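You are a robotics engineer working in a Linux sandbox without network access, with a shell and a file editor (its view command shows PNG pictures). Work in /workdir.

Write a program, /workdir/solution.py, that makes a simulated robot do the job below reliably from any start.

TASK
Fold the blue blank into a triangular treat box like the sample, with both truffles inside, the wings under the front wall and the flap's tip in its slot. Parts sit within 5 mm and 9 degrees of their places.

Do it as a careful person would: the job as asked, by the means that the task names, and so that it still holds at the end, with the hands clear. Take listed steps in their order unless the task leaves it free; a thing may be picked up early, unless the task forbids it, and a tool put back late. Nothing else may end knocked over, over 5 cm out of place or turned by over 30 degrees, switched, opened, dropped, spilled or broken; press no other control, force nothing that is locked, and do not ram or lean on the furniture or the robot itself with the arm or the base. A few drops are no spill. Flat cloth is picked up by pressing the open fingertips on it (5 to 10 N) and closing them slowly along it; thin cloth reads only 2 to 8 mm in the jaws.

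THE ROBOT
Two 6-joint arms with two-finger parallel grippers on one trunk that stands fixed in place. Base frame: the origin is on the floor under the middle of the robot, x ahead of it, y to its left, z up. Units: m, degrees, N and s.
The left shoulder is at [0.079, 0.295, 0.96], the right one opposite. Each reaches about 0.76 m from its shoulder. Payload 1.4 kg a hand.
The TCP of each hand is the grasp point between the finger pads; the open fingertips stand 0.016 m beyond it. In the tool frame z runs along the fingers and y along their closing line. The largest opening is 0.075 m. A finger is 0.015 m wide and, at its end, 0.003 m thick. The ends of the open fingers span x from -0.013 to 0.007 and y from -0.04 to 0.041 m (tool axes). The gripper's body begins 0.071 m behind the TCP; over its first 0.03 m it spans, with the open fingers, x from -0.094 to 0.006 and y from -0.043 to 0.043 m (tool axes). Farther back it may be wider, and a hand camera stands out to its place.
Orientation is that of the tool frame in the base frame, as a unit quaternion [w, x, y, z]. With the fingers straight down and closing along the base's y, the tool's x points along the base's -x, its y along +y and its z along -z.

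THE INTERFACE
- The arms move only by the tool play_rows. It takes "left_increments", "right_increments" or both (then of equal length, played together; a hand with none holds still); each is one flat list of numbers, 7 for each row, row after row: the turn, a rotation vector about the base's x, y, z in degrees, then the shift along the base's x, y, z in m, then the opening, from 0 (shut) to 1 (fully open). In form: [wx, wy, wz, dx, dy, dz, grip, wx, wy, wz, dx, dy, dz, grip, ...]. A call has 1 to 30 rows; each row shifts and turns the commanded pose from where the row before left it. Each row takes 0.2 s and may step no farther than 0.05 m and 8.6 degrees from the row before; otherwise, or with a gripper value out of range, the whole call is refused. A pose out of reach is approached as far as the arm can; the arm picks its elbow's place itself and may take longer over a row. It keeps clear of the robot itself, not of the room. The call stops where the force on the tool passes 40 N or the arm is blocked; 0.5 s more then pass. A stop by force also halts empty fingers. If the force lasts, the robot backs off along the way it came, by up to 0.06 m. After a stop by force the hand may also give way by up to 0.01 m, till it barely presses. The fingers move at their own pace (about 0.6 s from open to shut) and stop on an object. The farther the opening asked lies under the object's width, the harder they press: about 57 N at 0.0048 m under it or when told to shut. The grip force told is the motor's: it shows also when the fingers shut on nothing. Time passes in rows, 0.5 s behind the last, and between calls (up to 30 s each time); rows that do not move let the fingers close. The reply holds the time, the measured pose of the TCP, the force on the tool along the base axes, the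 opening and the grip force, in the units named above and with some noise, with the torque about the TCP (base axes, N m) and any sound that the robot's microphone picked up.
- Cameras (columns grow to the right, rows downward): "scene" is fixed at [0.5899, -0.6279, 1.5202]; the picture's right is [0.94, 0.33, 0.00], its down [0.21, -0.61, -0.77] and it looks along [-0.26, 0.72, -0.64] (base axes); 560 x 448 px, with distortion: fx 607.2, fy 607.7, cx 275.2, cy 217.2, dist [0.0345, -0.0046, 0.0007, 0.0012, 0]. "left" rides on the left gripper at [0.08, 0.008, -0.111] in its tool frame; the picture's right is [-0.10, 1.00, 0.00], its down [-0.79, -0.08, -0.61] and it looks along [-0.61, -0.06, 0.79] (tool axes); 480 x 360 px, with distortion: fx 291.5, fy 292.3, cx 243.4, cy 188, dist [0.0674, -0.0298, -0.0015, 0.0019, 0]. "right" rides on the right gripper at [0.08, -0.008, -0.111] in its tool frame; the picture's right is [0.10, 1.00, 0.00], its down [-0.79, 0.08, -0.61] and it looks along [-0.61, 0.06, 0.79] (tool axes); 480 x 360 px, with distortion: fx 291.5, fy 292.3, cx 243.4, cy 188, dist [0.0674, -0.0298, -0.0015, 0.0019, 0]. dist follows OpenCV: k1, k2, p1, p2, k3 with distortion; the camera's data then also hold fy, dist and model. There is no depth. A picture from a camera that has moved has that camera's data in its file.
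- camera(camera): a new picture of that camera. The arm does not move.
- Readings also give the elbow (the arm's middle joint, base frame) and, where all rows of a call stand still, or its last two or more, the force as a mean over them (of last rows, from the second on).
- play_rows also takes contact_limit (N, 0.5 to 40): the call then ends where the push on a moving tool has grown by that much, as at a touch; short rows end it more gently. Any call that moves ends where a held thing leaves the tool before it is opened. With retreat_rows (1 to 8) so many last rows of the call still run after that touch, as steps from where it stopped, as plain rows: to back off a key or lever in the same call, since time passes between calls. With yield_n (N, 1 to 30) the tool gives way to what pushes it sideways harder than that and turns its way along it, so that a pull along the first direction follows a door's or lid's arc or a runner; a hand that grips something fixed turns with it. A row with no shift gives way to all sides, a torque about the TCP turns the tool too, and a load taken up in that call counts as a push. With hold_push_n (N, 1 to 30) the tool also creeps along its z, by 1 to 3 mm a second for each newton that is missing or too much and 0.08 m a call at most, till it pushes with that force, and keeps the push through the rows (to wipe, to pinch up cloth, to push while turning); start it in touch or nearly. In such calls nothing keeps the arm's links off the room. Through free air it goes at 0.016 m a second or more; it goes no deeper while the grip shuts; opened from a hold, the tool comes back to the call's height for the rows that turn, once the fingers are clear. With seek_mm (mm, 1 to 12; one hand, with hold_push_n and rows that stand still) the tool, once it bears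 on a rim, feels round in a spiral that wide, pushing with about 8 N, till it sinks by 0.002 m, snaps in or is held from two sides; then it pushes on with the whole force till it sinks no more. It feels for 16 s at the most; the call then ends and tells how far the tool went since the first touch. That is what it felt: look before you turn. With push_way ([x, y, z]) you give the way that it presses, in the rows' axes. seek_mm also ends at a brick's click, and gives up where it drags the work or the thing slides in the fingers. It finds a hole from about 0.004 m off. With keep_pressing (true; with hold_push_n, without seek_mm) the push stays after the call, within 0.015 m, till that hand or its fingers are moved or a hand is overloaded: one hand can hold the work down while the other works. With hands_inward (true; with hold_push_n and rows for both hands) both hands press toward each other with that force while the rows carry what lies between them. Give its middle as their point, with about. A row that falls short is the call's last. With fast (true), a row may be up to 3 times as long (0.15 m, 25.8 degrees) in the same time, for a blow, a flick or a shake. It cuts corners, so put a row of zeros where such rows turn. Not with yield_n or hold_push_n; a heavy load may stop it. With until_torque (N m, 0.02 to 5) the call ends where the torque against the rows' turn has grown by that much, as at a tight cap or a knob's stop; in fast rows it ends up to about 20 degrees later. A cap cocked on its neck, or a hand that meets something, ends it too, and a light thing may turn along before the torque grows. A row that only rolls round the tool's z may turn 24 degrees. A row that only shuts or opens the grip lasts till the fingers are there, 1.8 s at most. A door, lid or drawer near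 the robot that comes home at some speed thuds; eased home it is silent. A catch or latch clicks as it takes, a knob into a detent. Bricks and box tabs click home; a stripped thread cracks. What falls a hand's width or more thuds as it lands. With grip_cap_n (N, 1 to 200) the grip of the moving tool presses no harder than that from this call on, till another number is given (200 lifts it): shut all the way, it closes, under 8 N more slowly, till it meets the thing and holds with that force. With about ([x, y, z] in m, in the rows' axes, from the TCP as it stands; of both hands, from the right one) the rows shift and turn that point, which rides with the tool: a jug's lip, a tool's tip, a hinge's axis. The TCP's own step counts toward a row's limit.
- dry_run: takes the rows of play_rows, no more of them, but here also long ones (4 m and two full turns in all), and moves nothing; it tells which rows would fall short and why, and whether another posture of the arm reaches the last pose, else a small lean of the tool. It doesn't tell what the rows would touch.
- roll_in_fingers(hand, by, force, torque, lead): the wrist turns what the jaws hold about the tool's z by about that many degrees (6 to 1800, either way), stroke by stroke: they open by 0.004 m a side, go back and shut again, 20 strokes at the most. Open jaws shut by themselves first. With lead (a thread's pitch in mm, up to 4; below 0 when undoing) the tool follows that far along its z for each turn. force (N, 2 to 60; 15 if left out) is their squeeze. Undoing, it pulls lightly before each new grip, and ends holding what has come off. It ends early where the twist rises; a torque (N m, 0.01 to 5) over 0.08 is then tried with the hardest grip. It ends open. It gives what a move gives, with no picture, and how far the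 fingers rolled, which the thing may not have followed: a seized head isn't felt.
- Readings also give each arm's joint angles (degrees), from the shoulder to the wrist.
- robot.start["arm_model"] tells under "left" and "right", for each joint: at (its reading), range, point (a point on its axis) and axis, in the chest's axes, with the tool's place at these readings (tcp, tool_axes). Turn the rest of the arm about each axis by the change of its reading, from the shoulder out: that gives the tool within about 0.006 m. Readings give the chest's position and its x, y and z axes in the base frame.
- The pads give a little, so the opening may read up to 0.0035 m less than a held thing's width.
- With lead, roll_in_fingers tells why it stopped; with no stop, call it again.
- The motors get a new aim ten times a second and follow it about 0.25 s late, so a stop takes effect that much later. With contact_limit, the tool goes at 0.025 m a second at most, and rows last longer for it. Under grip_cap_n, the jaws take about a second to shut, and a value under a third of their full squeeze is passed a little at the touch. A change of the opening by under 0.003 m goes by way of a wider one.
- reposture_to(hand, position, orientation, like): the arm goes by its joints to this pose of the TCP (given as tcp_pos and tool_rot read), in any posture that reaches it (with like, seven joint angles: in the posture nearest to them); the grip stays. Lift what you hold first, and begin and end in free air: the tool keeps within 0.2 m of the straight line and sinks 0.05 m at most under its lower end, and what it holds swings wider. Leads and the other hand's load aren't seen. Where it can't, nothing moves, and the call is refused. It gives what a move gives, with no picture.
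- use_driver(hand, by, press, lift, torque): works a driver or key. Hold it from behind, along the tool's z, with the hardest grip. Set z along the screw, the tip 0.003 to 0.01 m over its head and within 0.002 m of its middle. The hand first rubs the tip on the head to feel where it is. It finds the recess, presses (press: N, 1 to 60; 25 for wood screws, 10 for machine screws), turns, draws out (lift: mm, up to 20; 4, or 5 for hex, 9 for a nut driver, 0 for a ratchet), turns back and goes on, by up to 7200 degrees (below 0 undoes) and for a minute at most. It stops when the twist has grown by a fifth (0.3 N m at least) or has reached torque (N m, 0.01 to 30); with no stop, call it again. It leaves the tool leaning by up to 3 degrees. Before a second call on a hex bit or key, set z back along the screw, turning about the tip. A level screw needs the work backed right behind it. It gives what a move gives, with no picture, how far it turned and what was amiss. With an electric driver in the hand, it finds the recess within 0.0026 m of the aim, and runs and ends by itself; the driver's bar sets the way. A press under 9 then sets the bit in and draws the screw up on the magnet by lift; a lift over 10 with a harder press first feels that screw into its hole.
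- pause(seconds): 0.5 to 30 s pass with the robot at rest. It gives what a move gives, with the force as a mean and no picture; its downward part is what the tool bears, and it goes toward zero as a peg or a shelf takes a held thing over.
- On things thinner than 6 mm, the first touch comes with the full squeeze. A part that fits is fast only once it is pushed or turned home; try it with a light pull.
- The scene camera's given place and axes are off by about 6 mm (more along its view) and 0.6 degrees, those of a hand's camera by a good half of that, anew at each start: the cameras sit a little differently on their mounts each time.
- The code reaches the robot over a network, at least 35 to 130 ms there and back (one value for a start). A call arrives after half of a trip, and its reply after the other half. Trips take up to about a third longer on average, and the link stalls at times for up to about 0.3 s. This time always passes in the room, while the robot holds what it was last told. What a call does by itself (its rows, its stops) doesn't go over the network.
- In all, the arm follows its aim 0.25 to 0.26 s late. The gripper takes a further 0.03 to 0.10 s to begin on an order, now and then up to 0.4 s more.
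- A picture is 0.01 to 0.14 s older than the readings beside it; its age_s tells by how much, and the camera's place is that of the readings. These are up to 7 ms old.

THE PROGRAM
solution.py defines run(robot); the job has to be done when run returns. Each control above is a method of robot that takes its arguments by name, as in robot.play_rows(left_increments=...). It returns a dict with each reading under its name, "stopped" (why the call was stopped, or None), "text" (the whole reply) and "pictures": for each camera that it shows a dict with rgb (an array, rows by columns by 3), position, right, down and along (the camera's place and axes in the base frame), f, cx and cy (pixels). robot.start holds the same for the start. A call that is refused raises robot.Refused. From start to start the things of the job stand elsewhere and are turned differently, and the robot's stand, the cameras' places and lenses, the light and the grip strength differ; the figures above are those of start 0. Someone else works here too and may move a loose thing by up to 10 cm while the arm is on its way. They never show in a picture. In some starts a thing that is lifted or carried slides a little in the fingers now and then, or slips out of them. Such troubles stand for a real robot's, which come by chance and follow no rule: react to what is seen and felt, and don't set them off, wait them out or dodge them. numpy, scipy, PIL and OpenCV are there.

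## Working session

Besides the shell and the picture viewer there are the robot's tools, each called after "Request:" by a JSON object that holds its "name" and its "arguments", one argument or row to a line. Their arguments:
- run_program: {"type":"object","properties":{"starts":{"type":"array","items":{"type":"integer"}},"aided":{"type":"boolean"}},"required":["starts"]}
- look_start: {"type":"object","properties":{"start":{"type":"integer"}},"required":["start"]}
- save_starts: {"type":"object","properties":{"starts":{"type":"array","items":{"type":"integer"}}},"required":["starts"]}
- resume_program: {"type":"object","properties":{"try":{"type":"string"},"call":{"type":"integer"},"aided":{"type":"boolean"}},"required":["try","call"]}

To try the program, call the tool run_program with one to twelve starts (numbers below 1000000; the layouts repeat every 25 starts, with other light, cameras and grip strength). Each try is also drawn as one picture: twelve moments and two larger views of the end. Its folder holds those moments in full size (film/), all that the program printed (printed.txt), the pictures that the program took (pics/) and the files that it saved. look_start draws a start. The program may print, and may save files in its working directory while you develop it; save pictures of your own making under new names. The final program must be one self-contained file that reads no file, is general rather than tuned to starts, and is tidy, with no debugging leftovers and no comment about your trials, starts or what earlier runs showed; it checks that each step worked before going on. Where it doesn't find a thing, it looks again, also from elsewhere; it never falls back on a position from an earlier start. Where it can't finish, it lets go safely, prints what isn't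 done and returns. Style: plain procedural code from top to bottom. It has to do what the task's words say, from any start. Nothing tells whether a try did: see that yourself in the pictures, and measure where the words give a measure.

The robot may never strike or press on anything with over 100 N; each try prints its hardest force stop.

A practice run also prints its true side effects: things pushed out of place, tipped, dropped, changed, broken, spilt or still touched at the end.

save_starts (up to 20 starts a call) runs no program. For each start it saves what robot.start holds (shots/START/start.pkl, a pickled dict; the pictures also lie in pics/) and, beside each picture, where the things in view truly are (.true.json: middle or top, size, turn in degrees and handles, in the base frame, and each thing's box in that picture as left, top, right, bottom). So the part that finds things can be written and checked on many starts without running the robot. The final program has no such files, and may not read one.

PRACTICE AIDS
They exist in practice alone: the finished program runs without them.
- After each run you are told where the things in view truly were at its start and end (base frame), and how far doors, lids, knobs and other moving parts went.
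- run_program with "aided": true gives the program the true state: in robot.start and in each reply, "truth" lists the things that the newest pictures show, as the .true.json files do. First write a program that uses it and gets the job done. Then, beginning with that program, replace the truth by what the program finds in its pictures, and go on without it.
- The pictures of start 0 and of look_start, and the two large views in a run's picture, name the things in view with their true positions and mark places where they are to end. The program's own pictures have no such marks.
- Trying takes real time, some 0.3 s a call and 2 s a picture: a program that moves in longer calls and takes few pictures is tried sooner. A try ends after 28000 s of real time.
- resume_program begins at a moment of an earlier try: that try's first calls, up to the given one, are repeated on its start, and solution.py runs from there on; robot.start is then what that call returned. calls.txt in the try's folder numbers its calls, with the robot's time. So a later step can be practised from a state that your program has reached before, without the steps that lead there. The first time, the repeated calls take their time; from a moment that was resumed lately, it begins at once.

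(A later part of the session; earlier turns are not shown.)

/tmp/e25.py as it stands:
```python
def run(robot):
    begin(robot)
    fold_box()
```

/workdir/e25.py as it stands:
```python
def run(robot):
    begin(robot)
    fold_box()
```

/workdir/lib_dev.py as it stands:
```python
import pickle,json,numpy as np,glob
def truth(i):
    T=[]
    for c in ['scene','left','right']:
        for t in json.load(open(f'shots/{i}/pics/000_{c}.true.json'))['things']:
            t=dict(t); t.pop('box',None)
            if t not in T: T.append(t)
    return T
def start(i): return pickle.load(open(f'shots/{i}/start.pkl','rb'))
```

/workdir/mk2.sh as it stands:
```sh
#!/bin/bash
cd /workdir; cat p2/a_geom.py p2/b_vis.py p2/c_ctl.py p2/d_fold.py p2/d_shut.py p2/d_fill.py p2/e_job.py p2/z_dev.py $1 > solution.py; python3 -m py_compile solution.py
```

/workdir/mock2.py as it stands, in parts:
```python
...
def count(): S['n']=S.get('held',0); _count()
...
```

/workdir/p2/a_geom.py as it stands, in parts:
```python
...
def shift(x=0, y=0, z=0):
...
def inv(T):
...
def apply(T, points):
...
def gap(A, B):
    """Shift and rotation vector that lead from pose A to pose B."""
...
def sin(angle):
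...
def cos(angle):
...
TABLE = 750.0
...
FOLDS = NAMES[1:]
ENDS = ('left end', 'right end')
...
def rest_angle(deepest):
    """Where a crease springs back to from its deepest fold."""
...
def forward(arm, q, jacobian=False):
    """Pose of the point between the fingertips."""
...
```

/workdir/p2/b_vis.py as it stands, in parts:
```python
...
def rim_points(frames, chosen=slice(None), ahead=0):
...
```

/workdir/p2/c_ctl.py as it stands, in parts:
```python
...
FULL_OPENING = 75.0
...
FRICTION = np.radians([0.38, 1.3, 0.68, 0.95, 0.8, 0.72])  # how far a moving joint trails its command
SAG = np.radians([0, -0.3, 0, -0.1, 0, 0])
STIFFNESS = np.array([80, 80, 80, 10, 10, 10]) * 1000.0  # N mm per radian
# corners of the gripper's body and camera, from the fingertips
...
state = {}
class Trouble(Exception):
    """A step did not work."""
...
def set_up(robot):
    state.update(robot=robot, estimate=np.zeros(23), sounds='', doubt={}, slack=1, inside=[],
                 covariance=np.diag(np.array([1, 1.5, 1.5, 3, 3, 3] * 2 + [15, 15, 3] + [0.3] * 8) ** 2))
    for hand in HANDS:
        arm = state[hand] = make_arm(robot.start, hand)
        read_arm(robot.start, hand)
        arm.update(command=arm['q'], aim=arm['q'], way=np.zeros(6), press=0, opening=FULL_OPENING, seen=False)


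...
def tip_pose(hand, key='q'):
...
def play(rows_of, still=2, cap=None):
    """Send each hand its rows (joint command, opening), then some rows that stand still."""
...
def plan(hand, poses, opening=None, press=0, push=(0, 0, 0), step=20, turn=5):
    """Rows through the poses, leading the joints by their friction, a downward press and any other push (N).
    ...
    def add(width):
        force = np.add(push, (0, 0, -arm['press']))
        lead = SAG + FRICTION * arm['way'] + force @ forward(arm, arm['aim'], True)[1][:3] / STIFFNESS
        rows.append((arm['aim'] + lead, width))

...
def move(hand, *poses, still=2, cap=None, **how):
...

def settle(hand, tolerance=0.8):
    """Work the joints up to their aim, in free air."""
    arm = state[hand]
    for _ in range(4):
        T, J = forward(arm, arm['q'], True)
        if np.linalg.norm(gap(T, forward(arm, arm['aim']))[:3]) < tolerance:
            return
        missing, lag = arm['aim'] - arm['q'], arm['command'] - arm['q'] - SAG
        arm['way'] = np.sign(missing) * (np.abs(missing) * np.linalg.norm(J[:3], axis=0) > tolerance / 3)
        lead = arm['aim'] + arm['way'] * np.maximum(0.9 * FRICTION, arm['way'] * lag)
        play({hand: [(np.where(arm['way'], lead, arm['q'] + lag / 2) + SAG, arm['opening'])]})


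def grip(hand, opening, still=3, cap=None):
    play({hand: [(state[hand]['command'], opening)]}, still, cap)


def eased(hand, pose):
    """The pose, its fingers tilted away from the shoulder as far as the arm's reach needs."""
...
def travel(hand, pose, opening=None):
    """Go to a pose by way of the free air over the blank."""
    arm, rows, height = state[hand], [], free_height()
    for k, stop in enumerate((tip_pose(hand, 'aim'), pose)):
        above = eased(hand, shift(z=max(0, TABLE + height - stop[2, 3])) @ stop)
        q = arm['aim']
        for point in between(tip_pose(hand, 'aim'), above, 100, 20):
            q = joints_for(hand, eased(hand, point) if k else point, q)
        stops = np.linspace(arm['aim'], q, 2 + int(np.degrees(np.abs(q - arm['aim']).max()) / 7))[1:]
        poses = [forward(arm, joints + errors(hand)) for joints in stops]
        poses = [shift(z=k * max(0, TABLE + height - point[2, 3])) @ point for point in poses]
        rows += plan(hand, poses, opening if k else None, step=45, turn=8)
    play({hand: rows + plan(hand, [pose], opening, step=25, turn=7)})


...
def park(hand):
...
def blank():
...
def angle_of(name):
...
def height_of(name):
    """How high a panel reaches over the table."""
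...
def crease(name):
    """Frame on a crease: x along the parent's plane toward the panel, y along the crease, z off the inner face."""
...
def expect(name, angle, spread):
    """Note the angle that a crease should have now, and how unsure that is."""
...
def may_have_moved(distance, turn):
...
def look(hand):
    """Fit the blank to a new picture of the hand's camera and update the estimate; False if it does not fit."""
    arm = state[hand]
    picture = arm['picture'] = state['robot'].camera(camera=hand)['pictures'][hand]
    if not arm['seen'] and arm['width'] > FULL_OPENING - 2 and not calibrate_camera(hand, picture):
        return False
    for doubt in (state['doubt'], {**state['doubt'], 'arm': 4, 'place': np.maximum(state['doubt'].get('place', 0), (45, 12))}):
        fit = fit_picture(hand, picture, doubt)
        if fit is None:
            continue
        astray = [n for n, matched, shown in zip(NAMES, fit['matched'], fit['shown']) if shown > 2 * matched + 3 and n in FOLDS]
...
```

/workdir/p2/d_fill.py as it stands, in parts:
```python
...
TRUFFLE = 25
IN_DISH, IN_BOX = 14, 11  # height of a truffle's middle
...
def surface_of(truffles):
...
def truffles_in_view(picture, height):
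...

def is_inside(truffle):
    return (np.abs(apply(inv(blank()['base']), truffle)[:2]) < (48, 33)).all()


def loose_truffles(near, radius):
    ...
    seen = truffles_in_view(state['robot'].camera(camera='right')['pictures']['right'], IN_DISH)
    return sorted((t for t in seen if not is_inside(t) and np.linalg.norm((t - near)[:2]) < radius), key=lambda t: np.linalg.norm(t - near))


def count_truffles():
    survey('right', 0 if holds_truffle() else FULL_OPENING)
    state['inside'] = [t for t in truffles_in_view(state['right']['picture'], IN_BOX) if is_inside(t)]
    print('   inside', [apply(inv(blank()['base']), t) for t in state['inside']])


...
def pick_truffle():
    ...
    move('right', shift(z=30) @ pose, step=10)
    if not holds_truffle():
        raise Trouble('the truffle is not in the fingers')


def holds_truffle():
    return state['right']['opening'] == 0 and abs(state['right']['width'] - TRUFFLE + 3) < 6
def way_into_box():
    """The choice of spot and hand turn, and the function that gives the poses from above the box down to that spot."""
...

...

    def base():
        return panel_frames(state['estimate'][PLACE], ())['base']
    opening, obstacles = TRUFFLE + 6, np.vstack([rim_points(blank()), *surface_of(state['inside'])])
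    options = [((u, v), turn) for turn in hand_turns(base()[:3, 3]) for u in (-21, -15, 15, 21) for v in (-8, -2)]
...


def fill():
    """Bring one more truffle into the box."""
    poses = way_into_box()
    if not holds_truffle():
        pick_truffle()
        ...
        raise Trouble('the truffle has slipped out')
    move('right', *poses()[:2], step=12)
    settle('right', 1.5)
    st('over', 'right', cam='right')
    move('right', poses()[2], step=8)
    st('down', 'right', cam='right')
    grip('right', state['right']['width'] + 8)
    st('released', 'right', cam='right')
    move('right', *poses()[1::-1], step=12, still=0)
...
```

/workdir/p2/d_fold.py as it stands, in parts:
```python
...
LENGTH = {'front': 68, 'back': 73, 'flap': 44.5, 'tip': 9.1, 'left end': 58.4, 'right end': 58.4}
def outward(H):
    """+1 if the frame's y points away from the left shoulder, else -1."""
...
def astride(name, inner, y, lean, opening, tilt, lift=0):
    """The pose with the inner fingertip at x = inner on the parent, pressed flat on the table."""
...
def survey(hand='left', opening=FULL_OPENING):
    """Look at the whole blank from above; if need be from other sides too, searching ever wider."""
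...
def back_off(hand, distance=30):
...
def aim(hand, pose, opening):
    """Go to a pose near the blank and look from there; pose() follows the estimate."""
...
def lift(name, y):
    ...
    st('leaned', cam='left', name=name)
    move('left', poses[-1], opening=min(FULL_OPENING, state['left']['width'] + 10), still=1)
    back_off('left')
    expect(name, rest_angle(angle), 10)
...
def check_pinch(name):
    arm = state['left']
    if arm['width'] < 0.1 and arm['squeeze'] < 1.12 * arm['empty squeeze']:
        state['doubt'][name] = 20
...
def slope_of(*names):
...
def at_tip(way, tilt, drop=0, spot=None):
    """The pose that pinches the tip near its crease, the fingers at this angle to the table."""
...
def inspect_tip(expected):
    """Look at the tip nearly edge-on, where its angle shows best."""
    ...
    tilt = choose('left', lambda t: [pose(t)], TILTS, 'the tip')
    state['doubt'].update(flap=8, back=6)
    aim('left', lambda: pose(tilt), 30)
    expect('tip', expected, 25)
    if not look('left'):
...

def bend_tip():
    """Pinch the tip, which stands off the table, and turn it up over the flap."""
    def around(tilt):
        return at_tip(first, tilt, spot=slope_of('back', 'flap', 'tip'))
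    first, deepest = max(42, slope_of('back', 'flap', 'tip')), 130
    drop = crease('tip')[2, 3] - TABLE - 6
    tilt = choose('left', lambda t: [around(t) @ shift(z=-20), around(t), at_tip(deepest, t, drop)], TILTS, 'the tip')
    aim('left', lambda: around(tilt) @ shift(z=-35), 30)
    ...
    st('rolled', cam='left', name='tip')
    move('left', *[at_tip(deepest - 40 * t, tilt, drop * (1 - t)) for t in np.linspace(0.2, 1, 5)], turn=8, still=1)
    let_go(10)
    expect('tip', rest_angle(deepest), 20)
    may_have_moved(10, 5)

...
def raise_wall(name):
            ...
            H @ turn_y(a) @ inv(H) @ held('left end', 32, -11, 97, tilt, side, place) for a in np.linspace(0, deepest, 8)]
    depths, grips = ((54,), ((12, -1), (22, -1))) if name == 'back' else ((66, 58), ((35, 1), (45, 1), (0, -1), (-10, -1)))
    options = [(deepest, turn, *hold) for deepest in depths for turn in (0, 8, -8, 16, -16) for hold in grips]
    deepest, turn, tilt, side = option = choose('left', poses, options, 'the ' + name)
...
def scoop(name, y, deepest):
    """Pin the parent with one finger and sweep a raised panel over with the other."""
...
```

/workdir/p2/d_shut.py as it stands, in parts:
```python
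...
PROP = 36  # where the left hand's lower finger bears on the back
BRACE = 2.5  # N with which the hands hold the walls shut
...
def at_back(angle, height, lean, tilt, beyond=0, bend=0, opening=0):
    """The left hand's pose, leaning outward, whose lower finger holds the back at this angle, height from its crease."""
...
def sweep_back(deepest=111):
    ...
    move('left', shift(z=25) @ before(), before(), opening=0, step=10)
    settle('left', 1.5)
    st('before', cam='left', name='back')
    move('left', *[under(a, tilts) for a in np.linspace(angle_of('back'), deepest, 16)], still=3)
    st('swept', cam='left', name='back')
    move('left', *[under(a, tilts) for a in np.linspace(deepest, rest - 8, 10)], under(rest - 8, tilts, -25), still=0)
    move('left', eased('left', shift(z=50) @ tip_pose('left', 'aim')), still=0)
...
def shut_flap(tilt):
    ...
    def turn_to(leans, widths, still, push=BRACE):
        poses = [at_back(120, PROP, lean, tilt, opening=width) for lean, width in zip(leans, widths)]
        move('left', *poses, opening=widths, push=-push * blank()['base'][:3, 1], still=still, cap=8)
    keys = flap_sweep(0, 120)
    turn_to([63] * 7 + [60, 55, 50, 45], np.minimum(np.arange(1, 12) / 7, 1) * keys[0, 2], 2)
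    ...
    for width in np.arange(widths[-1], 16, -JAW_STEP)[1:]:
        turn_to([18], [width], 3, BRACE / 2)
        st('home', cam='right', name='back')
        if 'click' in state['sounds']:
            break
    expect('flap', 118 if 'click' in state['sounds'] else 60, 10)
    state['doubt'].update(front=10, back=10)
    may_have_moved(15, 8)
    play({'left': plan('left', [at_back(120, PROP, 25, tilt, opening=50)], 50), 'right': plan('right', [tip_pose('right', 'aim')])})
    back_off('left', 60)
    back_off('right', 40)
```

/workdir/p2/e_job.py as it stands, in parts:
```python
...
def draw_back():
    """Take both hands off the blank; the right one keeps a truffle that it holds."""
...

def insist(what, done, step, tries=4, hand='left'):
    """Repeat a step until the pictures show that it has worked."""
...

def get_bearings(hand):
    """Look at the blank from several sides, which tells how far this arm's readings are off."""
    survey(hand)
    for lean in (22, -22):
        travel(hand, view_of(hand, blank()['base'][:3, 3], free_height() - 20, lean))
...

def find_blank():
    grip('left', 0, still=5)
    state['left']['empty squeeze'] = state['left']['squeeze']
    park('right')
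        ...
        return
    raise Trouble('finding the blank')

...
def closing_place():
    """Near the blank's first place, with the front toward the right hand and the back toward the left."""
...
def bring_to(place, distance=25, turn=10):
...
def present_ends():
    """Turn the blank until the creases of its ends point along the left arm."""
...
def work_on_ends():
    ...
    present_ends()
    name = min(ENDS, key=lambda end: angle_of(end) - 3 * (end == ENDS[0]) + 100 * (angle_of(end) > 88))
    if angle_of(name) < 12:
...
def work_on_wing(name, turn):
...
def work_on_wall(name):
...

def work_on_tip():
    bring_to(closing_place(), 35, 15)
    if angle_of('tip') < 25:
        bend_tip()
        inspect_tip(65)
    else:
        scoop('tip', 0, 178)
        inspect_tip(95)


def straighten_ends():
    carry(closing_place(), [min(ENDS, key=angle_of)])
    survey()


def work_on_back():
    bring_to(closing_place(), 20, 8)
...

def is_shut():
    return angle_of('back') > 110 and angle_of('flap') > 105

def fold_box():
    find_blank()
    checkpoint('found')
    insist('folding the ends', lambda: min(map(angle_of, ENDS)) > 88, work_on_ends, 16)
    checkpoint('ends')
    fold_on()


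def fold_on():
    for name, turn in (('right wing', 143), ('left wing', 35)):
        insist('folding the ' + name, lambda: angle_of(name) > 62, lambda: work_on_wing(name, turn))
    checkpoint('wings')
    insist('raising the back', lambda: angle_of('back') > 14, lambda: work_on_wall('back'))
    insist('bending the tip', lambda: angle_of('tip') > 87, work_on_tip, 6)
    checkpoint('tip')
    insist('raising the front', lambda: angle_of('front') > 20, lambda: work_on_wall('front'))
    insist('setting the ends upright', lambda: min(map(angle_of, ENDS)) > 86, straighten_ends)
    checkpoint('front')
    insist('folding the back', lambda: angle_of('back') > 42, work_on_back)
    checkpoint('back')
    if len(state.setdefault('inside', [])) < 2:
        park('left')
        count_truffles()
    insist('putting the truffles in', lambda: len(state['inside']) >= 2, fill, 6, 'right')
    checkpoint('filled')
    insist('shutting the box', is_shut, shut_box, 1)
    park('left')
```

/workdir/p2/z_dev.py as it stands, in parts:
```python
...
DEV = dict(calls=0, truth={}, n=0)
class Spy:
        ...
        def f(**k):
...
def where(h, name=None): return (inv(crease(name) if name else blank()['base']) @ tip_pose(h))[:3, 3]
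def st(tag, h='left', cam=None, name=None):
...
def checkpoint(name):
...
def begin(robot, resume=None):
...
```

Request:
{"name": "resume_program", "arguments": {
  "try": "runs/070_start0",
  "call": 192,
  "aided": true
}}

```text
start 0: the program ran to its end; ended at 358 s after 11 calls; force stops 0; side effects: wedge left end is still touched; picture: runs/071_start0/film.png
truly, at the start (base frame, m): blue box blank middle [0.469, 0.188, 0.751], turned 14.0 degrees; gold truffle middle [0.432, 0.002, 0.764], turned -72.0 degrees; gold truffle middle [0.45, -0.053, 0.764], turned -72.0 degrees; blue box blank left end middle [0.402, 0.172, 0.751], turned to 0.0 degrees (shut 90.0, open 0.0); blue box blank left wing middle [0.396, 0.143, 0.751], turned to 0.0 degrees (shut 90.0, open 0.0); ruler middle [0.42, -0.43, 0.751], turned -10.0 degrees; blue box blank back middle [0.451, 0.257, 0.751], turned to 0.0 degrees (shut 120.0, open 0.0); blue box blank flap middle [0.438, 0.309, 0.751], turned to 0.0 degrees (shut 120.0, open 0.0); blue box blank tip middle [0.431, 0.339, 0.751], turned to 0.0 degrees (shut 90.0, open 0.0); blue box blank front middle [0.486, 0.121, 0.751], turned to 0.0 degrees (shut 120.0, open 0.0); blue box blank right end middle [0.536, 0.206, 0.751], turned to 0.0 degrees (shut 90.0, open 0.0); blue box blank right wing middle [0.555, 0.183, 0.751], turned to 0.0 degrees (shut 90.0, open 0.0); truffle dish middle [0.441, -0.025, 0.754], turned -72.0 degrees; kitchen scale tare button middle [0.604, -0.465, 0.769], slid to -0.0 (shut 0.0, open 0.002); base of the mint box middle [0.673, 0.243, 0.774], turned to -0.0 degrees (shut 0.0, open 19.0); right side of the mint box middle [0.677, 0.208, 0.766], turned to 0.0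 degrees (shut 0.0, open 19.0)
truly, at the end (base frame, m): blue box blank middle [0.474, 0.185, 0.752], turned 124.0 degrees; gold truffle middle [0.432, 0.002, 0.764], turned -72.0 degrees; gold truffle middle [0.45, -0.053, 0.764], turned -72.0 degrees; blue box blank left end middle [0.499, 0.147, 0.771], turned to 101.6 degrees (shut 90.0, open 0.0); blue box blank left wing middle [0.519, 0.164, 0.784], turned to 0.1 degrees (shut 90.0, open 0.0); blue box blank back middle [0.415, 0.145, 0.751], turned to 1.7 degrees (shut 120.0, open 0.0); blue box blank right end middle [0.446, 0.225, 0.771], turned to 94.6 degrees (shut 90.0, open 0.0); blue box blank right wing middle [0.468, 0.239, 0.785], turned to 0.1 degrees (shut 90.0, open 0.0); blue box blank front middle [0.531, 0.224, 0.754], turned to 1.1 degrees (shut 120.0, open 0.0); blue box blank flap middle [0.371, 0.115, 0.751], turned to 0.1 degrees (shut 120.0, open 0.0); blue box blank tip middle [0.345, 0.098, 0.751], turned to 0.0 degrees (shut 90.0, open 0.0); truffle dish middle [0.441, -0.025, 0.754], turned -72.0 degrees; right side of the mint box middle [0.677, 0.208, 0.766], turned to 0.0 degrees (shut 0.0, open 19.0); ruler middle [0.42, -0.43, 0.751], turned -10.0 degrees; right back gusset of the mint box middle [0.693, 0.198, 0.75], turned to -0.1 degrees (shut 0.0, open 90.0); right front gusset of the mint box middle [0.697, 0.195, 0.767], turned to 0.0 degrees (shut 0.0, open -90.0)
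truly, parts that move: blue box blank left end turns from 90 (shut) to 0 (open) degrees: 0 at the start, 0 to 167.4 on the way, 101.6 at the end; blue box blank left wing turns from 90 (shut) to 0 (open) degrees: 0 at the start, -8.4 to 0.3 on the way, 0.1 at the end; blue box blank back turns from 120 (shut) to 0 (open) degrees: 0 at the start, 0 to 1.7 on the way, 1.7 at the end; blue box blank flap turns from 120 (shut) to 0 (open) degrees: 0 at the start, 0 to 0.1 on the way, 0.1 at the end; blue box blank tip turns from 90 (shut) to 0 (open) degrees: 0 at the start, 0 to 0 on the way, 0 at the end; blue box blank front turns from 120 (shut) to 0 (open) degrees: 0 at the start, 0 to 2.3 on the way, 1.1 at the end; blue box blank right end turns from 90 (shut) to 0 (open) degrees: 0 at the start, 0 to 167.2 on the way, 94.6 at the end; blue box blank right wing turns from 90 (shut) to 0 (open) degrees: 0 at the start, -8.6 to 0.7 on the way, 0.1 at the end
.4, -0.1, 1.9]
right_mean force: [0.98, -0.4, -0.17]
right_torque: [0.0, -0.05, -0.01]
right_width: 0.075
right_gripper_force: 0.0
right_joint angles: [-19.8, 14.8, 0.0, 92.4, 72.8, 90.7, -0.3]
right_elbow: [0.1419, -0.3301, 1.215]
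left joints allow a turn about the tool's z of: [100.0, -130.0]
chest position: [0.0, 0.0001, 0.96]
chest axes: [[1.0, 0.0, 0.0], [0.0, 1.0, 0.0], [0.0, 0.0, 1.0]]
196 q [ 22.9  29.9 112.5  12.   81.3 -14. ] aim-q [ 0.1 -0.7 -0.6  1.5  0.4  0.1] cmd-q [ 0.7 -2.2 -2.2  2.3  2.6  1.5] [22.8, 29.9, 0.0, 112.4, 12.2, 81.2, -14.0] d [0.1 0.6 5.9]
time: 345.7
left_tcp_pos: [0.4354, 0.1258, 0.7964]
left_tool_rot: [0.214, 0.323, 0.917, -0.091]
left_ft_force: [-0.3, 1.6, -2.6]
left_mean force: [-0.66, 1.25, -2.61]
left_torque: [-0.05, -0.02, -0.04]
left_width: 0.0142
left_gripper_force: 0.1
left_joint angles: [22.8, 29.9, 0.0, 112.4, 12.2, 81.2, -14.0]
left_elbow: [0.1999, 0.2409, 1.1889]
right_tcp_pos: [0.337, -0.402, 0.96]
right_tool_rot: [-0.001, 0.169, 0.986, -0.006]
right_ft_force: [0.0, 0.3, -0.7]
right_mean force: [0.94, -0.11, -0.06]
right_torque: [0.01, -0.03, -0.04]
right_width: 0.075
right_gripper_force: 0.2
right_joint angles: [-19.8, 14.8, 0.0, 92.4, 72.8, 90.7, -0.3]
right_elbow: [0.1419, -0.3301, 1.215]
left joints allow a turn about the tool's z of: [100.0, -130.0]
chest position: [0.0, 0.0001, 0.96]
chest axes: [[1.0, 0.0, 0.0], [0.0, 1.0, 0.0], [0.0, 0.0, 1.0]]
197 q [ 22.8  29.7 111.8  12.9  81.6 -14.1] aim-q [ 0.2 -0.5  0.1  0.6  0.1  0.3] cmd-q [ 0.5 -2.6 -2.1  2.9  2.6  0.9] [22.8, 29.7, 0.0, 111.8, 13.0, 81.6, -14.1] d [-2.3 -0.3  2.1]
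198 q [ 22.9  29.2 113.   13.6  81.4 -14.1] aim-q [ 0.1  0.  -1.1  0.   0.2  0.3] cmd-q [ 0.5 -2.6 -0.4  2.9  1.5  0.4] [22.9, 29.2, 0.0, 112.9, 13.6, 81.4, -14.1] d [ 6.8 -2.8  4.6]
199 q [ 22.9  29.2 112.9  13.6  81.5 -14.1] aim-q [ 0.1 -0.  -1.   0.   0.1  0.3] cmd-q [ 0.3 -1.5 -1.6  1.4  1.6  0.3] [22.8, 29.2, 0.0, 112.9, 13.5, 81.5, -14.1] d [ 6.5 -3.1  4.8]
  around 200 w 14.2 f 0.1 F [-0.3  0.4 -0.5] tip [ -0.7 -18.1  27.3] T 475 164 53 
201 q [ 22.8  29.3 113.   13.   81.4 -14. ] aim-q [ 0.1 -0.1 -1.1  0.6  0.2  0.2] cmd-q [ 0.3 -0.6 -1.7  0.6  1.   0.9] [22.8, 29.3, 0.0, 112.9, 13.0, 81.4, -14.1] d [ 4.6 -2.3  4.7]
  pinched 202 w 0.4 f 55.9 F [-2.3  1.3  0.4] tip [ -1.2 -16.1  27.4] T 475 161 53 
203 q [ 23.7  33.8 107.   13.7 106.3  55. ] aim-q [-0.3  0.5 -3.1  4.8  1.3  1. ] cmd-q [ 0.1  1.5 -3.7  5.6  2.1  1.8] [23.7, 33.8, 0.0, 106.9, 13.8, 106.3, 55.0] d [1.7 5.4 5.1]
```

```bash
cd /workdir; grep -v -E '^(left|right|chest|time)' runs/071_start0/printed.txt | head -6 | cut -c1-220
```

```text
[[-148.  -88.    2.  -88.    2. -118.]
 [ 173.  118.  175.   88.  178.  118.]]
193 q [ 21.5  20.3 114.3  18.8  80.  -15.6] aim-q [ 0.2  0.5 -0.9  1.7  1.5  0.6] cmd-q [ 0.6 -1.1 -0.2  0.7  0.7 -0.1] [21.5, 20.3, 0.0, 114.3, 18.7, 80.0, -15.5] d [-1.6  3.8 -1.2]
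Ll 194 True 104/106 b1.9  j [ 1.  -0.1  0.3] [463 160  53] T 475 164 53  
195 q [ 22.6  30.2 112.8  12.1  80.3 -14.5] aim-q [ 0.3 -1.  -0.9  1.5  1.4  0.7] cmd-q [ 0.7  0.  -1.5  0.4  2.2  1.4] [22.6, 30.1, 0.0, 112.8, 12.1, 80.1, -14.5] d [3.1 0.6 8.7]
196 q [ 22.9  29.9 112.5  12.   81.3 -14. ] aim-q [ 0.1 -0.7 -0.6  1.5  0.4  0.1] cmd-q [ 0.7 -2.2 -2.2  2.3  2.6  1.5] [22.8, 29.9, 0.0, 112.4, 12.2, 81.2, -14.0] d [0.1 0.6 5.9]
```

```bash
cd /workdir; rm -rf p2_bak9; cp -r p2 p2_bak9
python - <<'E'
def sub(p, *pairs):
    s=open(p).read()
    for a,b in pairs:
        assert s.count(a)==1,(p,a,s.count(a))
        s=s.replace(a,b)
    open(p,'w').write(s)
sub('p2/c_ctl.py',
("SAG = np.radians([0, -0.3, 0, -0.1, 0, 0])\n",""),
("way=np.zeros(6), press=0,","way=np.zeros(6), sag=np.zeros(6), press=0,"),
("lead = SAG + FRICTION","lead = arm['sag'] + FRICTION"),
('''def settle(hand, tolerance=0.8):
    """Work the joints up to their aim, in free air."""
    arm = state[hand]
    for _ in range(4):
        T, J = forward(arm, arm['q'], True)
        if np.linalg.norm(gap(T, forward(arm, arm['aim']))[:3]) < tolerance:
            return
        missing, lag = arm['aim'] - arm['q'], arm['command'] - arm['q'] - SAG
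        arm['way'] = np.sign(missing) * (np.abs(missing) * np.linalg.norm(J[:3], axis=0) > tolerance / 3)
        lead = arm['aim'] + arm['way'] * np.maximum(0.9 * FRICTION, arm['way'] * lag)
        play({hand: [(np.where(arm['way'], lead, arm['q'] + lag / 2) + SAG, arm['opening'])]})
''','''def note_sag(hand):
    """At rest in free air: what the joints trail their command by, beyond their friction."""
    arm = state[hand]
    lag = arm['command'] - arm['q']
    arm['sag'] = np.where(np.abs(arm['way']) == 1, lag - arm['way'] * FRICTION, np.clip(arm['sag'], lag - FRICTION, lag + FRICTION))


def off_aim(hand):
    return np.linalg.norm(gap(tip_pose(hand), tip_pose(hand, 'aim'))[:3])


def settle(hand, tolerance=0.8):
    """Work the joints up to their aim, in free air."""
    arm = state[hand]
    for _ in range(4):
        note_sag(hand)
        if off_aim(hand) < tolerance:
            return
        missing, levers = arm['aim'] - arm['q'], np.linalg.norm(forward(arm, arm['q'], True)[1][:3], axis=0)
        way = np.sign(missing) * (np.abs(missing) * levers > tolerance / 3)
        lead = arm['sag'] + FRICTION * way * np.where(way == arm['way'], 1, 0.8)
        arm['way'] = way
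        play({hand: [(np.where(way, arm['aim'], arm['q']) + lead, arm['opening'])]})
'''),
('''    picture = arm['picture'] = state['robot']''','''    note_sag(hand)
    picture = arm['picture'] = state['robot']'''),
('''def grip(hand, opening, still=3, cap=None):''','''def regardless(action):
    """Do something in which the jaws may well lose their hold, which stops the robot."""
    for _ in range(3):
        try:
            return action()
        except Slipped:
            continue


def grip(hand, opening, still=3, cap=None):'''),
)
sub('p2/d_fold.py',
("    move('left', poses[-1], opening=min(FULL_OPENING, state['left']['width'] + 10), still=1)\n",
 "    regardless(lambda: move('left', poses[-1], opening=min(FULL_OPENING, state['left']['width'] + 10), still=1))\n"),
('''    if arm['width'] < 0.1 and arm['squeeze'] < 1.12 * arm['empty squeeze']:''','''    if arm['width'] > 3 or arm['width'] < 0.1 and arm['squeeze'] < 1.12 * arm['empty squeeze']:'''),
('''    settle('left', 1.5)
    st('around', cam='left', name=name)
''','''    settle('left', 1.5)
    st('around', cam='left', name=name)
    if off_aim('left') > 6:
        raise Trouble('the fingers did not get around the ' + name)
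'''),
('''    state['doubt'].update(flap=8, back=6)
''','''    state['doubt'].update(flap=8, back=6)
    expect('tip', expected, 20)
'''),
('''def bend_tip():
    """Pinch the tip, which stands off the table, and turn it up over the flap."""''','''def turn_tip(deepest, last, height):
    """Pinch the tip, which stands off the table, turn it to the deepest slope at that height, and back to the last."""'''),
('''    first, deepest = max(42, slope_of('back', 'flap', 'tip')), 130
    drop = crease('tip')[2, 3] - TABLE - 6
''','''    first, drop = max(42, slope_of('back', 'flap', 'tip')), crease('tip')[2, 3] - TABLE - height
'''),
("at_tip(deepest - 40 * t, tilt","at_tip(deepest + (last - deepest) * t, tilt"),
("    expect('tip', rest_angle(deepest), 20)\n",""),
("((12, -1), (22, -1))","((8, -1), (13, -1), (18, -1))"),
("for deepest in depths for turn in (0, 8, -8, 16, -16) for hold in grips]","for deepest in depths for hold in grips for turn in (0, 8, -8, 16, -16)]"),
)
sub('p2/d_shut.py',
("        move('left', *poses, opening=widths, push=-push * blank()['base'][:3, 1], still=still, cap=8)\n",
 "        move('left', *poses, opening=widths, push=-push * blank()['base'][:3, 1], still=still, cap=8)\n"),
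("        turn_to([18], [width], 3, BRACE / 2)\n","        regardless(lambda: 'click' in state['sounds'] or turn_to([18], [width], 3, BRACE / 2))\n"),
("""        st('home', cam='right', name='back')
        if 'click' in state['sounds']:
            break
""","""        st('home', cam='right', name='back')
"""),
("    play({'left': plan('left', [at_back(120, PROP, 25, tilt, opening=50)], 50), 'right': plan('right', [tip_pose('right', 'aim')])})\n",
 "    regardless(lambda: play({'left': plan('left', [at_back(120, PROP, 25, tilt, opening=50)], 50),\n                             'right': plan('right', [tip_pose('right', 'aim')])}))\n"),
)
sub('p2/d_fill.py',
('''def count_truffles():
    survey('right', 0 if holds_truffle() else FULL_OPENING)
    state['inside'] = [t for t in truffles_in_view(state['right']['picture'], IN_BOX) if is_inside(t)]
    print('   inside', [apply(inv(blank()['base']), t) for t in state['inside']])
''','''def count_truffles(put_in):
    """Look into the box. A truffle that was put in and shows neither there nor beside it lies under a wing."""
    survey('right', 0 if holds_truffle() else FULL_OPENING)
    seen = [apply(inv(blank()['base']), t) for t in truffles_in_view(state['right']['picture'], IN_BOX)]
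    seen = [t for t in seen if np.linalg.norm(t) < 125]
    hidden = sorted(put_in, key=lambda t: min([np.linalg.norm(t - other) for other in seen], default=0))[len(seen):]
    state['inside'] = [t for t in seen if is_inside(t)] + hidden
    print('   inside', state['inside'], len(hidden))
'''),
('''def is_inside(truffle):
    return (np.abs(apply(inv(blank()['base']), truffle)[:2]) < (48, 33)).all()
''','''def is_inside(spot):
    """Whether a point, given in the blank's frame, is over the base."""
    return (np.abs(spot[:2]) < (48, 33)).all()
'''),
("    return sorted((t for t in seen if not is_inside(t) and np.linalg.norm((t - near)[:2]) < radius), key=lambda t: np.linalg.norm(t - near))",
 "    seen = [t for t in seen if not is_inside(apply(inv(blank()['base']), t)) and np.linalg.norm((t - near)[:2]) < radius]\n    return sorted(seen, key=lambda t: np.linalg.norm(t - near))"),
("np.vstack([rim_points(blank()), *surface_of(state['inside'])])","np.vstack([rim_points(blank()), *apply(base(), surface_of(state['inside']))])"),
('''    if not holds_truffle():
        raise Trouble('the truffle has slipped out')
    move('right', *poses()[:2], step=12)
    settle('right', 1.5)
''','''    move('right', *poses()[:2], step=12)
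    settle('right', 1.5)
    if not holds_truffle():
        count_truffles(state['inside'])
        raise Trouble('the truffle has slipped out')
'''),
('''    move('right', poses()[2], step=8)
''','''    regardless(lambda: move('right', poses()[2], step=8))
    spot = apply(inv(blank()['base']), apply(poses()[2], (-2.5, 0, -5.5)))
'''),
("    grip('right', state['right']['width'] + 8)\n","    grip('right', TRUFFLE + 7.5)\n"),
("    count_truffles()\n","    count_truffles(state['inside'] + [spot])\n"),
)
E
python - <<'E'
s=open('/workdir/p2/e_job.py').read()
a=s.index('def insist('); b=s.index('def get_bearings')
s=s[:a]+'''def insist(what, missing, step, tries=4, allowed=0, hand='left'):
    """Repeat a step until the pictures show nothing missing; toward the last try a little is allowed."""
    state['to do'] = what
    for attempt in range(tries + 1):
        if missing() <= allowed * attempt / tries:
            return
        if attempt == tries:
            raise Trouble('it did not work in %d tries' % tries)
        try:
            step()
            state['slack'] = 1
        except Trouble as trouble:
            print('%s: %s' % (what, trouble))
            state['slack'] = 0.4
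            draw_back()
            park('right' if hand == 'left' else 'left')
            may_have_moved(30, 15)
            state['doubt'].update({name: max(6, state['doubt'].get(name, 0)) for name in FOLDS if name != 'tip'})
            survey(hand, 0 if hand == 'right' and holds_truffle() else FULL_OPENING)


'''+s[b:]
a=s.index('def work_on_tip('); b=s.index('def straighten_ends')
s=s[:a]+'''def work_on_tip():
    """Bend the tip up, crease it flat, and ease it back if it then rests too far over."""
    bring_to(closing_place(), 35, 15)
    if angle_of('tip') < 25:
        turn_tip(130, 90, 6)
        inspect_tip(65)
    elif angle_of('tip') < 90:
        scoop('tip', 0, 178)
        inspect_tip(95)
    else:
        square = slope_of('back', 'flap') + 89
        turn_tip(square, square, crease('tip')[2, 3] - TABLE)
        inspect_tip(90)


'''+s[b:]
a=s.index('def is_shut(')
s=s[:a]+'''def fold_box():
    find_blank()
    checkpoint('found')
    insist('folding the ends', lambda: 89 - min(map(angle_of, ENDS)), work_on_ends, 36, 5)
    checkpoint('ends')
    fold_on()


def fold_on():
    for name, turn in (('right wing', 143), ('left wing', 35)):
        insist('folding the ' + name, lambda: 62 - angle_of(name), lambda: work_on_wing(name, turn), 6)
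    checkpoint('wings')
    insist('raising the back', lambda: 14 - angle_of('back'), lambda: work_on_wall('back'), 6)
    checkpoint('raised')
    insist('bending the tip', lambda: abs(angle_of('tip') - 90) - 4.5, work_on_tip, 10, 4)
    checkpoint('tip')
    insist('raising the front', lambda: 20 - angle_of('front'), lambda: work_on_wall('front'), 6)
    insist('setting the ends upright', lambda: 87 - min(map(angle_of, ENDS)), straighten_ends, 4, 4)
    checkpoint('front')
    insist('folding the back', lambda: 42 - angle_of('back'), work_on_back, 6)
    checkpoint('back')
    park('left')
    insist('putting the truffles in', lambda: 2 - len(state['inside']), fill, 8, hand='right')
    checkpoint('filled')
    insist('shutting the box', lambda: max(110 - angle_of('back'), 105 - angle_of('flap')), shut_box, 1)


def put_truffle_back():
    travel('right', shift(z=40) @ state['taken from'], 0)
    move('right', state['taken from'], step=10)
    grip('right', TRUFFLE + 10)
    back_off('right', 40)


def main():
    try:
        fold_box()
        print('The box is shut with both truffles inside.')
    except (Trouble, state['robot'].Refused) as trouble:
        print('The box is not finished; stopped while %s: %s.' % (state['to do'], trouble))
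    for step in (draw_back, lambda: park('left'), lambda: holds_truffle() and put_truffle_back(), lambda: park('right')):
        try:
            step()
        except (Trouble, state['robot'].Refused) as trouble:
            print('While clearing the hands: %s.' % trouble)
'''
s=s.replace("100 * (angle_of(end) > 88)","100 * (angle_of(end) > 89)").replace("raise Trouble('finding the blank')","raise Trouble('it is not to be seen')")
s=s.replace("def find_blank():\n","def find_blank():\n    state['to do'] = 'looking for the blank'\n")
open('/workdir/p2/e_job.py','w').write(s)
s=open('/workdir/p2/d_fill.py').read()
s=s.replace('''    poses = way_into_box()
    if not holds''','''    count_truffles(state['inside']) if not state['inside'] else None
    poses = way_into_box()
    if not holds''') if 0 else s
open('/workdir/e25.py','w').write("def run(robot):\n    begin(robot)\n    main()\n")
E
./mk2.sh e25.py; cat mock2.py | head -70
```

```text
"""kinematic dry run of solution.py on the saved layouts: python mock2.py [starts]"""
import runpy,sys,numpy as np,io,contextlib
from lib_dev import *
g=runpy.run_path('solution.py'); G=g['run'].__globals__; S=G['state']
HULL=np.array([(x,y,z) for x in np.linspace(-98,2,6) for y in (-43,0,43) for z in (-86,-108,-130)]+[(x,y,z) for x in (40,70,96) for y in (-30,0,30) for z in (-115,-140)]
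   +[(x,y,z) for x in (-80,-16) for y in (-30,30) for z in (-160,-190,-220)],float)
THINGS=[]; BUMP={}; G['FRICTION']*=0; G['SAG']*=0; G['STIFFNESS']*=1e9
def bump(h,rows):
    import inspect
    step=[f.function for f in inspect.stack(0) if f.function not in('bump','play','move','travel','aim','grip','settle','back_off','let_go','pinch')][0]
    for q,w in rows:
        P=G['apply'](G['forward'](S[h],q),np.vstack([HULL]+[[(x,s*(w/2+3+.33*k),-k) for s in(1,-1) for x in (2,-7-.73*k)] for k in (0,25,50,70)]))
        for n,T,half in THINGS:
            d=np.abs(G['apply'](T,P))-half; d=(np.linalg.norm(np.maximum(d,0),axis=1)+np.minimum(d.max(1),0)).min()
            if d<10: k=(step,n); BUMP[k]=min(BUMP.get(k,99),round(d))
def things(i):
    THINGS.clear(); BUMP.clear()
    for t in truth(i):
        if 'blank' in t['name'] or 'size' not in t or 'yaw' not in t: continue
        c=np.array(t['centre'])*1000; half=np.array(t['size'])*500
        if ' of the ' in t['name']: half=np.array([half.max()*.6]*3)
        if c[2]+half[2]>756 and c[0]<850 and -450<c[1]<650: THINGS.append((t['name'][:12] if 'mint' not in t['name'] else 'mint',G['inv'](G['shift'](*c)@G['turn_z'](t['yaw'])),half))
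def play(rows_of,still=2,cap=0):
    G['DEV']['calls']+=1
    for h,rows in rows_of.items():
        bump(h,rows)
        a=S[h]; a['command'],a['opening']=rows[-1]; a['q']=a['aim'].copy(); a['width']=a['opening']; a['squeeze']=9; a['torque']=np.zeros(3); a['width']+=10*(cap==5)
def look(h): S['doubt']={}; S[h]['seen']=True; S[h]['picture']=0; return True
G['loose_truffles']=lambda near,radius:[np.array([*(S['home']+d),764.]) for d in ((-60,-230),(-55,-280))]
G['truffles_in_view']=lambda p,h:[G['apply'](G['blank']()['base'],(u,0,11)) for u in (15,-15)[:S.get('n',0)]]
G['holds_truffle']=lambda:S['right']['opening']==0 and S.get('held')==S.get('n',0)+1
_pick=G['pick_truffle']; _count=G['count_truffles']
def pick(): S['held']=S.get('n',0)+1; _pick()
def count(): S['n']=S.get('held',0); _count()
G.update(pick_truffle=pick,count_truffles=count,check_pinch=lambda n:0,print=lambda *a,**k:None if str(a[0]).startswith('   ') else print('<<',*a,S['estimate'][12:15].round(),'>>',end=' '))
ch=G['choose']
def choose(h,f,o,what):
    r=ch(h,f,o,what)
    if what not in ('a pose','a view','the truffle') and len(sys.argv)<3: print('%s:%s'%(what.replace('the ','')[:9],str(r).replace(' ','')),end=' ')
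    return r
G.update(play=play,look=look,checkpoint=lambda n:None,st=lambda *a,**k:None,choose=choose)
class R:
    Refused=RuntimeError
    def camera(s,camera): return {'pictures':s.start['pictures']}
for i in map(int,sys.argv[1:] or [17]):
    things(i); r=R(); r.start=start(i); S.clear(); G['DEV']['calls']=0; print('\n#',i,end=' ')
    try: g['run'](r); print('OK',G['DEV']['calls'],' '.join('%s/%s:%d'%(*k,v) for k,v in BUMP.items() if k[0]!='pick_truffle'),end='')
    except G['Trouble'] as e: print('TROUBLE',e,S['estimate'][12:15],[f.name+':'+f.line[:30] for f in __import__('traceback').extract_tb(e.__traceback__)[2:-1]],end='')
print()
```

```bash
cd /workdir; python - <<'E'
s=open('mock2.py').read()
s=s.replace(" G['SAG']*=0;","").replace("def count(): S['n']=S.get('held',0); _count()","def count(p): S['n']=S.get('held',0); _count(p)")
s=s.replace("    G['DEV']['calls']+=1\n","    G['DEV']['calls']+=1; S['sounds']='click' if cap==8 and rows_of['left'][-1][1]<29 else S['sounds']\n")
open('mock2.py','w').write(s)
E
python mock2.py 0 1 | cut -c1-900; (python mock2.py $(seq 0 12) > m1.txt &  python mock2.py $(seq 13 24) > m2.txt; wait); cat m1.txt m2.txt | grep -o -E '^# [0-9]+|back:\(54[^ ]*|front:\([^ ]*|<<[^>]*>>|OK.*' | tr '\n' ' ' | sed 's/#/\n#/g; s/<< The box is shut[^>]*>>/ shut/g' | cut -c1-250
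```

```text
# 0 << folding the back: a pose is out of the right arm's reach [472. 150. -26.] >> << The box is shut with both truffles inside. [472. 150. -26.] >> OK 223 lift/truffle dish:4 sweep_back/gold truffle:5 shut_walls/truffle dish:0
# 1 << The box is shut with both truffles inside. [480.  81. -26.] >> OK 202 

# 0 << folding the back: a pose is out of the right arm's reach [472. 150. -26.] >>  shut OK 223 lift/truffle dish:4 sweep_back/gold truffle:5 shut_walls/truffle dish:0 
# 1  shut OK 202  
# 2  shut OK 222  
# 3  shut OK 205 raise_wall/finished sam:-3 
# 4 << folding the ends: the right end is out of reach [513.  77.  40.] >>  shut OK 211 push_flat/finished sam:-1 
# 5  shut OK 216  
# 6  shut OK 205 push_flat/truffle dish:4 
# 7  shut OK 205 shut_walls/gold truffle:1 
# 8  shut OK 209  
# 9  shut OK 240  
# 10  shut OK 216  
# 11  shut OK 216  
# 12 << folding the back: a pose is out of the right arm's reach [480. 180. -26.] >>  shut OK 226  
# 13  shut OK 216  
# 14  shut OK 216 shut_walls/truffle dish:7 
# 15  shut OK 216  
# 16  shut OK 212 push_flat/truffle dish:-4 
# 17  shut OK 205 raise_wall/finished sam:-3 turn_tip/finished sam:2 
# 18 << folding the back: a pose is out of the right arm's reach [479.  36. -26.] >>  shut OK 235 turn_tip/finished sam:8 
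# 19  shut OK 212  
# 20  shut OK 219 turn_tip/finished sam:5 sweep_back/finished sam:10 
# 21  shut OK 219  
# 22 << folding the back: a pose is out of the right arm's reach [478. 180. -26.] >>  shut OK 226  
# 23  shut OK 219  
# 24  shut OK 205  
```

```bash
cd /workdir; sed -i 's/((8, -1), (13, -1), (18, -1))/((12, -1), (17, -1))/' p2/d_fold.py; python - <<'E'
s=open('/workdir/mock2.py').read()
s=s.replace("and len(sys.argv)<3:","and (len(sys.argv)<3 or what in __import__('os').environ.get('W','').split(',')):")
s=s.replace("print('<<',*a,","print('<<',*a,[f.name for f in __import__('traceback').extract_tb(sys.exc_info()[2])][-5:] if sys.exc_info()[2] else '',")
open('/workdir/mock2.py','w').write(s)
E
./mk2.sh e25.py; export W='the back'; (python mock2.py $(seq 0 12) > m1.txt &  python mock2.py $(seq 13 24) > m2.txt; wait); cat m1.txt m2.txt | grep -o -E '^# [0-9]+|back:\(54[^ ]*|front:\([^ ]*|<<[^>]*>>|OK.*' | tr '\n' ' ' | sed 's/#/\n#/g; s/<< The box is shut[^>]*>>/ shut/g' | cut -c1-250
```

```text
# 0 back:(54,8,12,-1) << folding the back: a pose is out of the right arm's reach ['insist', 'work_on_back', 'get_bearings', 'travel', 'plan'] [472. 150. -26.] >>  shut OK 216 lift/truffle dish:4 sweep_back/gold truffle:5 shut_walls/truffle dish:0 
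# 1 back:(54,8,12,-1)  shut OK 202  
# 2 back:(54,16,12,-1)  shut OK 222  
# 3 back:(54,8,12,-1)  shut OK 205 raise_wall/finished sam:8 
# 4 << folding the ends: the right end is out of reach ['insist', 'work_on_ends', 'fold', 'choose', 'choose'] [513.  77.  40.] >> back:(54,8,12,-1)  shut OK 211 push_flat/finished sam:-1 
# 5 back:(54,16,12,-1)  shut OK 216  
# 6 back:(54,8,12,-1)  shut OK 205 push_flat/truffle dish:4 
# 7 back:(54,8,12,-1)  shut OK 205 shut_walls/gold truffle:1 
# 8 back:(54,8,12,-1)  shut OK 202  
# 9 back:(54,0,12,-1)  shut OK 240  
# 10 back:(54,16,12,-1)  shut OK 216  
# 11 back:(54,16,12,-1)  shut OK 216  
# 12 back:(54,16,12,-1) << folding the back: a pose is out of the right arm's reach ['insist', 'work_on_back', 'get_bearings', 'travel', 'plan'] [480. 180. -26.] >>  shut OK 226  
# 13 back:(54,16,12,-1)  shut OK 216  
# 14 back:(54,16,12,-1)  shut OK 216 shut_walls/truffle dish:7 
# 15 back:(54,16,12,-1)  shut OK 216  
# 16 back:(54,8,12,-1)  shut OK 212 push_flat/truffle dish:-4 
# 17 back:(54,0,12,-1)  shut OK 205 raise_wall/finished sam:4 turn_tip/finished sam:2 
# 18 back:(54,8,12,-1) << folding the back: a pose is out of the right arm's reach ['insist', 'work_on_back', 'get_bearings', 'travel', 'plan'] [479.  36. -26.] >>  shut OK 235 turn_tip/finished sam:8 
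# 19 back:(54,8,12,-1)  shut OK 212  
# 20 back:(54,16,12,-1)  shut OK 219 turn_tip/finished sam:5 sweep_back/finished sam:10 
# 21 back:(54,16,12,-1)  shut OK 219  
# 22 back:(54,16,12,-1) << folding the back: a pose is out of the right arm's reach ['insist', 'work_on_back', 'get_bearings', 'travel', 'plan'] [478. 180. -26.] >>  shut OK 226  
# 23 back:(54,16,12,-1)  shut OK 219  
# 24 back:(54,8,12,-1)  shut OK 205  
```

```bash
cd /workdir; cat > /tmp/sub.py <<'E'
def sub(p, *pairs):
    s=open('/workdir/'+p).read()
    for a,b in pairs:
        assert s.count(a)==1,(p,a,s.count(a))
        s=s.replace(a,b)
    open('/workdir/'+p,'w').write(s)
E
cp /tmp/sub.py sub.py; python - <<'E'
from sub import sub
sub('p2/c_ctl.py',
("        poses = [shift(z=k * max(0, TABLE + height - point[2, 3])) @ point for point in poses]\n",
 "        dips = [k * (TABLE + height - point[2, 3]) for point in poses]\n        poses = [eased(hand, shift(z=dip) @ point) if dip > 3 else point for point, dip in zip(poses, dips)]\n"),
)
sub('p2/e_job.py',("for lean in (22, -22):","for lean in (22, -22) if hand == 'left' else (15, -12):"))
E
./mk2.sh e25.py; python mock2.py 0 12 18 22 | cut -c1-250
```

```text
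# 0 << The box is shut with both truffles inside.  [472. 150. -26.] >> OK 212 lift/truffle dish:4 sweep_back/gold truffle:5 shut_walls/truffle dish:0
# 12 << The box is shut with both truffles inside.  [480. 180. -26.] >> OK 222 
# 18 << The box is shut with both truffles inside.  [479.  36. -26.] >> OK 231 turn_tip/finished sam:8
# 22 << The box is shut with both truffles inside.  [478. 180. -26.] >> OK 222 
```

```bash
cd /workdir; cat > e28.py <<'E'
def trial(name, tilt, dy, bias, cap1, cap2, press, out):
    length = LENGTH[name]; y = dy * outward(crease(name))
    opening = min(FULL_OPENING, length + 6)
    inner, lean = length + 2.5 + out - opening, -0.5
    aim('left', lambda: astride(name, inner, y, 0, opening, tilt, 35 + height_of(name)), opening)
    move('left', astride(name, inner, y, lean, opening, tilt, 6))
    settle('left')
    for k in range(7):
        pressed = astride(name, inner, y, lean, opening, tilt)
        move('left', pressed, press=press, still=3)
        uneven = state['left']['torque'] @ crease(name)[:3, 1] / (0.01 * opening) - bias
        if abs(uneven) < 0.3:
            break
        lean -= np.clip(uneven * 0.75, -0.8, 0.8)
    Fz = DEV['last']['left_ft_force'][2]
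    for cap, still in ((cap1, 6), (9, 2)):
        try:
            grip('left', opening - 15, still, cap)
        except Slipped:
            move('left', pressed, press=press, cap=5)
        if state['left']['width'] < opening - 2.5:
            break
    w1, f1 = state['left']['width'], state['left']['squeeze']
    inner, poses = length - 0.5 - state['left']['width'], []
    for angle in (8, 16):
        x, z = length * cos(angle) - min(inner, 0), length * sin(angle)
        poses.append(astride(name, inner, y, lean + np.degrees(np.arctan2(z, x)), np.hypot(x, z) - max(inner, 0), tilt))
    try:
        move('left', *poses, press=press, turn=8.4, still=0, cap=cap2)
    except Slipped:
        pass
    w2, f2 = state['left']['width'], state['left']['squeeze']
    DEV['log'].append((name == 'left end', tilt, dy, bias, cap1, cap2, press, out, k, lean, uneven, Fz, w1, f1, w2, f2, angle_of(name)))
    pickle.dump(DEV['log'], open('trials.pkl', 'wb'))
    regardless(lambda: move('left', tip_pose('left', 'aim'), opening=min(FULL_OPENING, state['left']['width'] + 10), still=1))
    back_off('left')
    may_have_moved(8, 4)
def run(robot):
    begin(robot); DEV['log'] = []
    global look
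    look = _look
    find_blank()
    rng = np.random.default_rng(int(state['home'][0] * 10))
    for n in range(48):
        try:
            if n % 8 == 0:
                survey(); present_ends()
            c = lambda *v: v[rng.integers(len(v))]
            trial(ENDS[n % 2], c(3, 8, 8), c(-2.5, 0, 2.5), c(-0.4, 0.1, 0.6), c(3, 5), c(6, 10, 15), c(15, 20), c(0, -1.5))
        except Trouble as t:
            print(t); draw_back(); may_have_moved(30, 15); survey()
    park('left')
E
./mk2.sh e28.py
```

```text
(no output)
```

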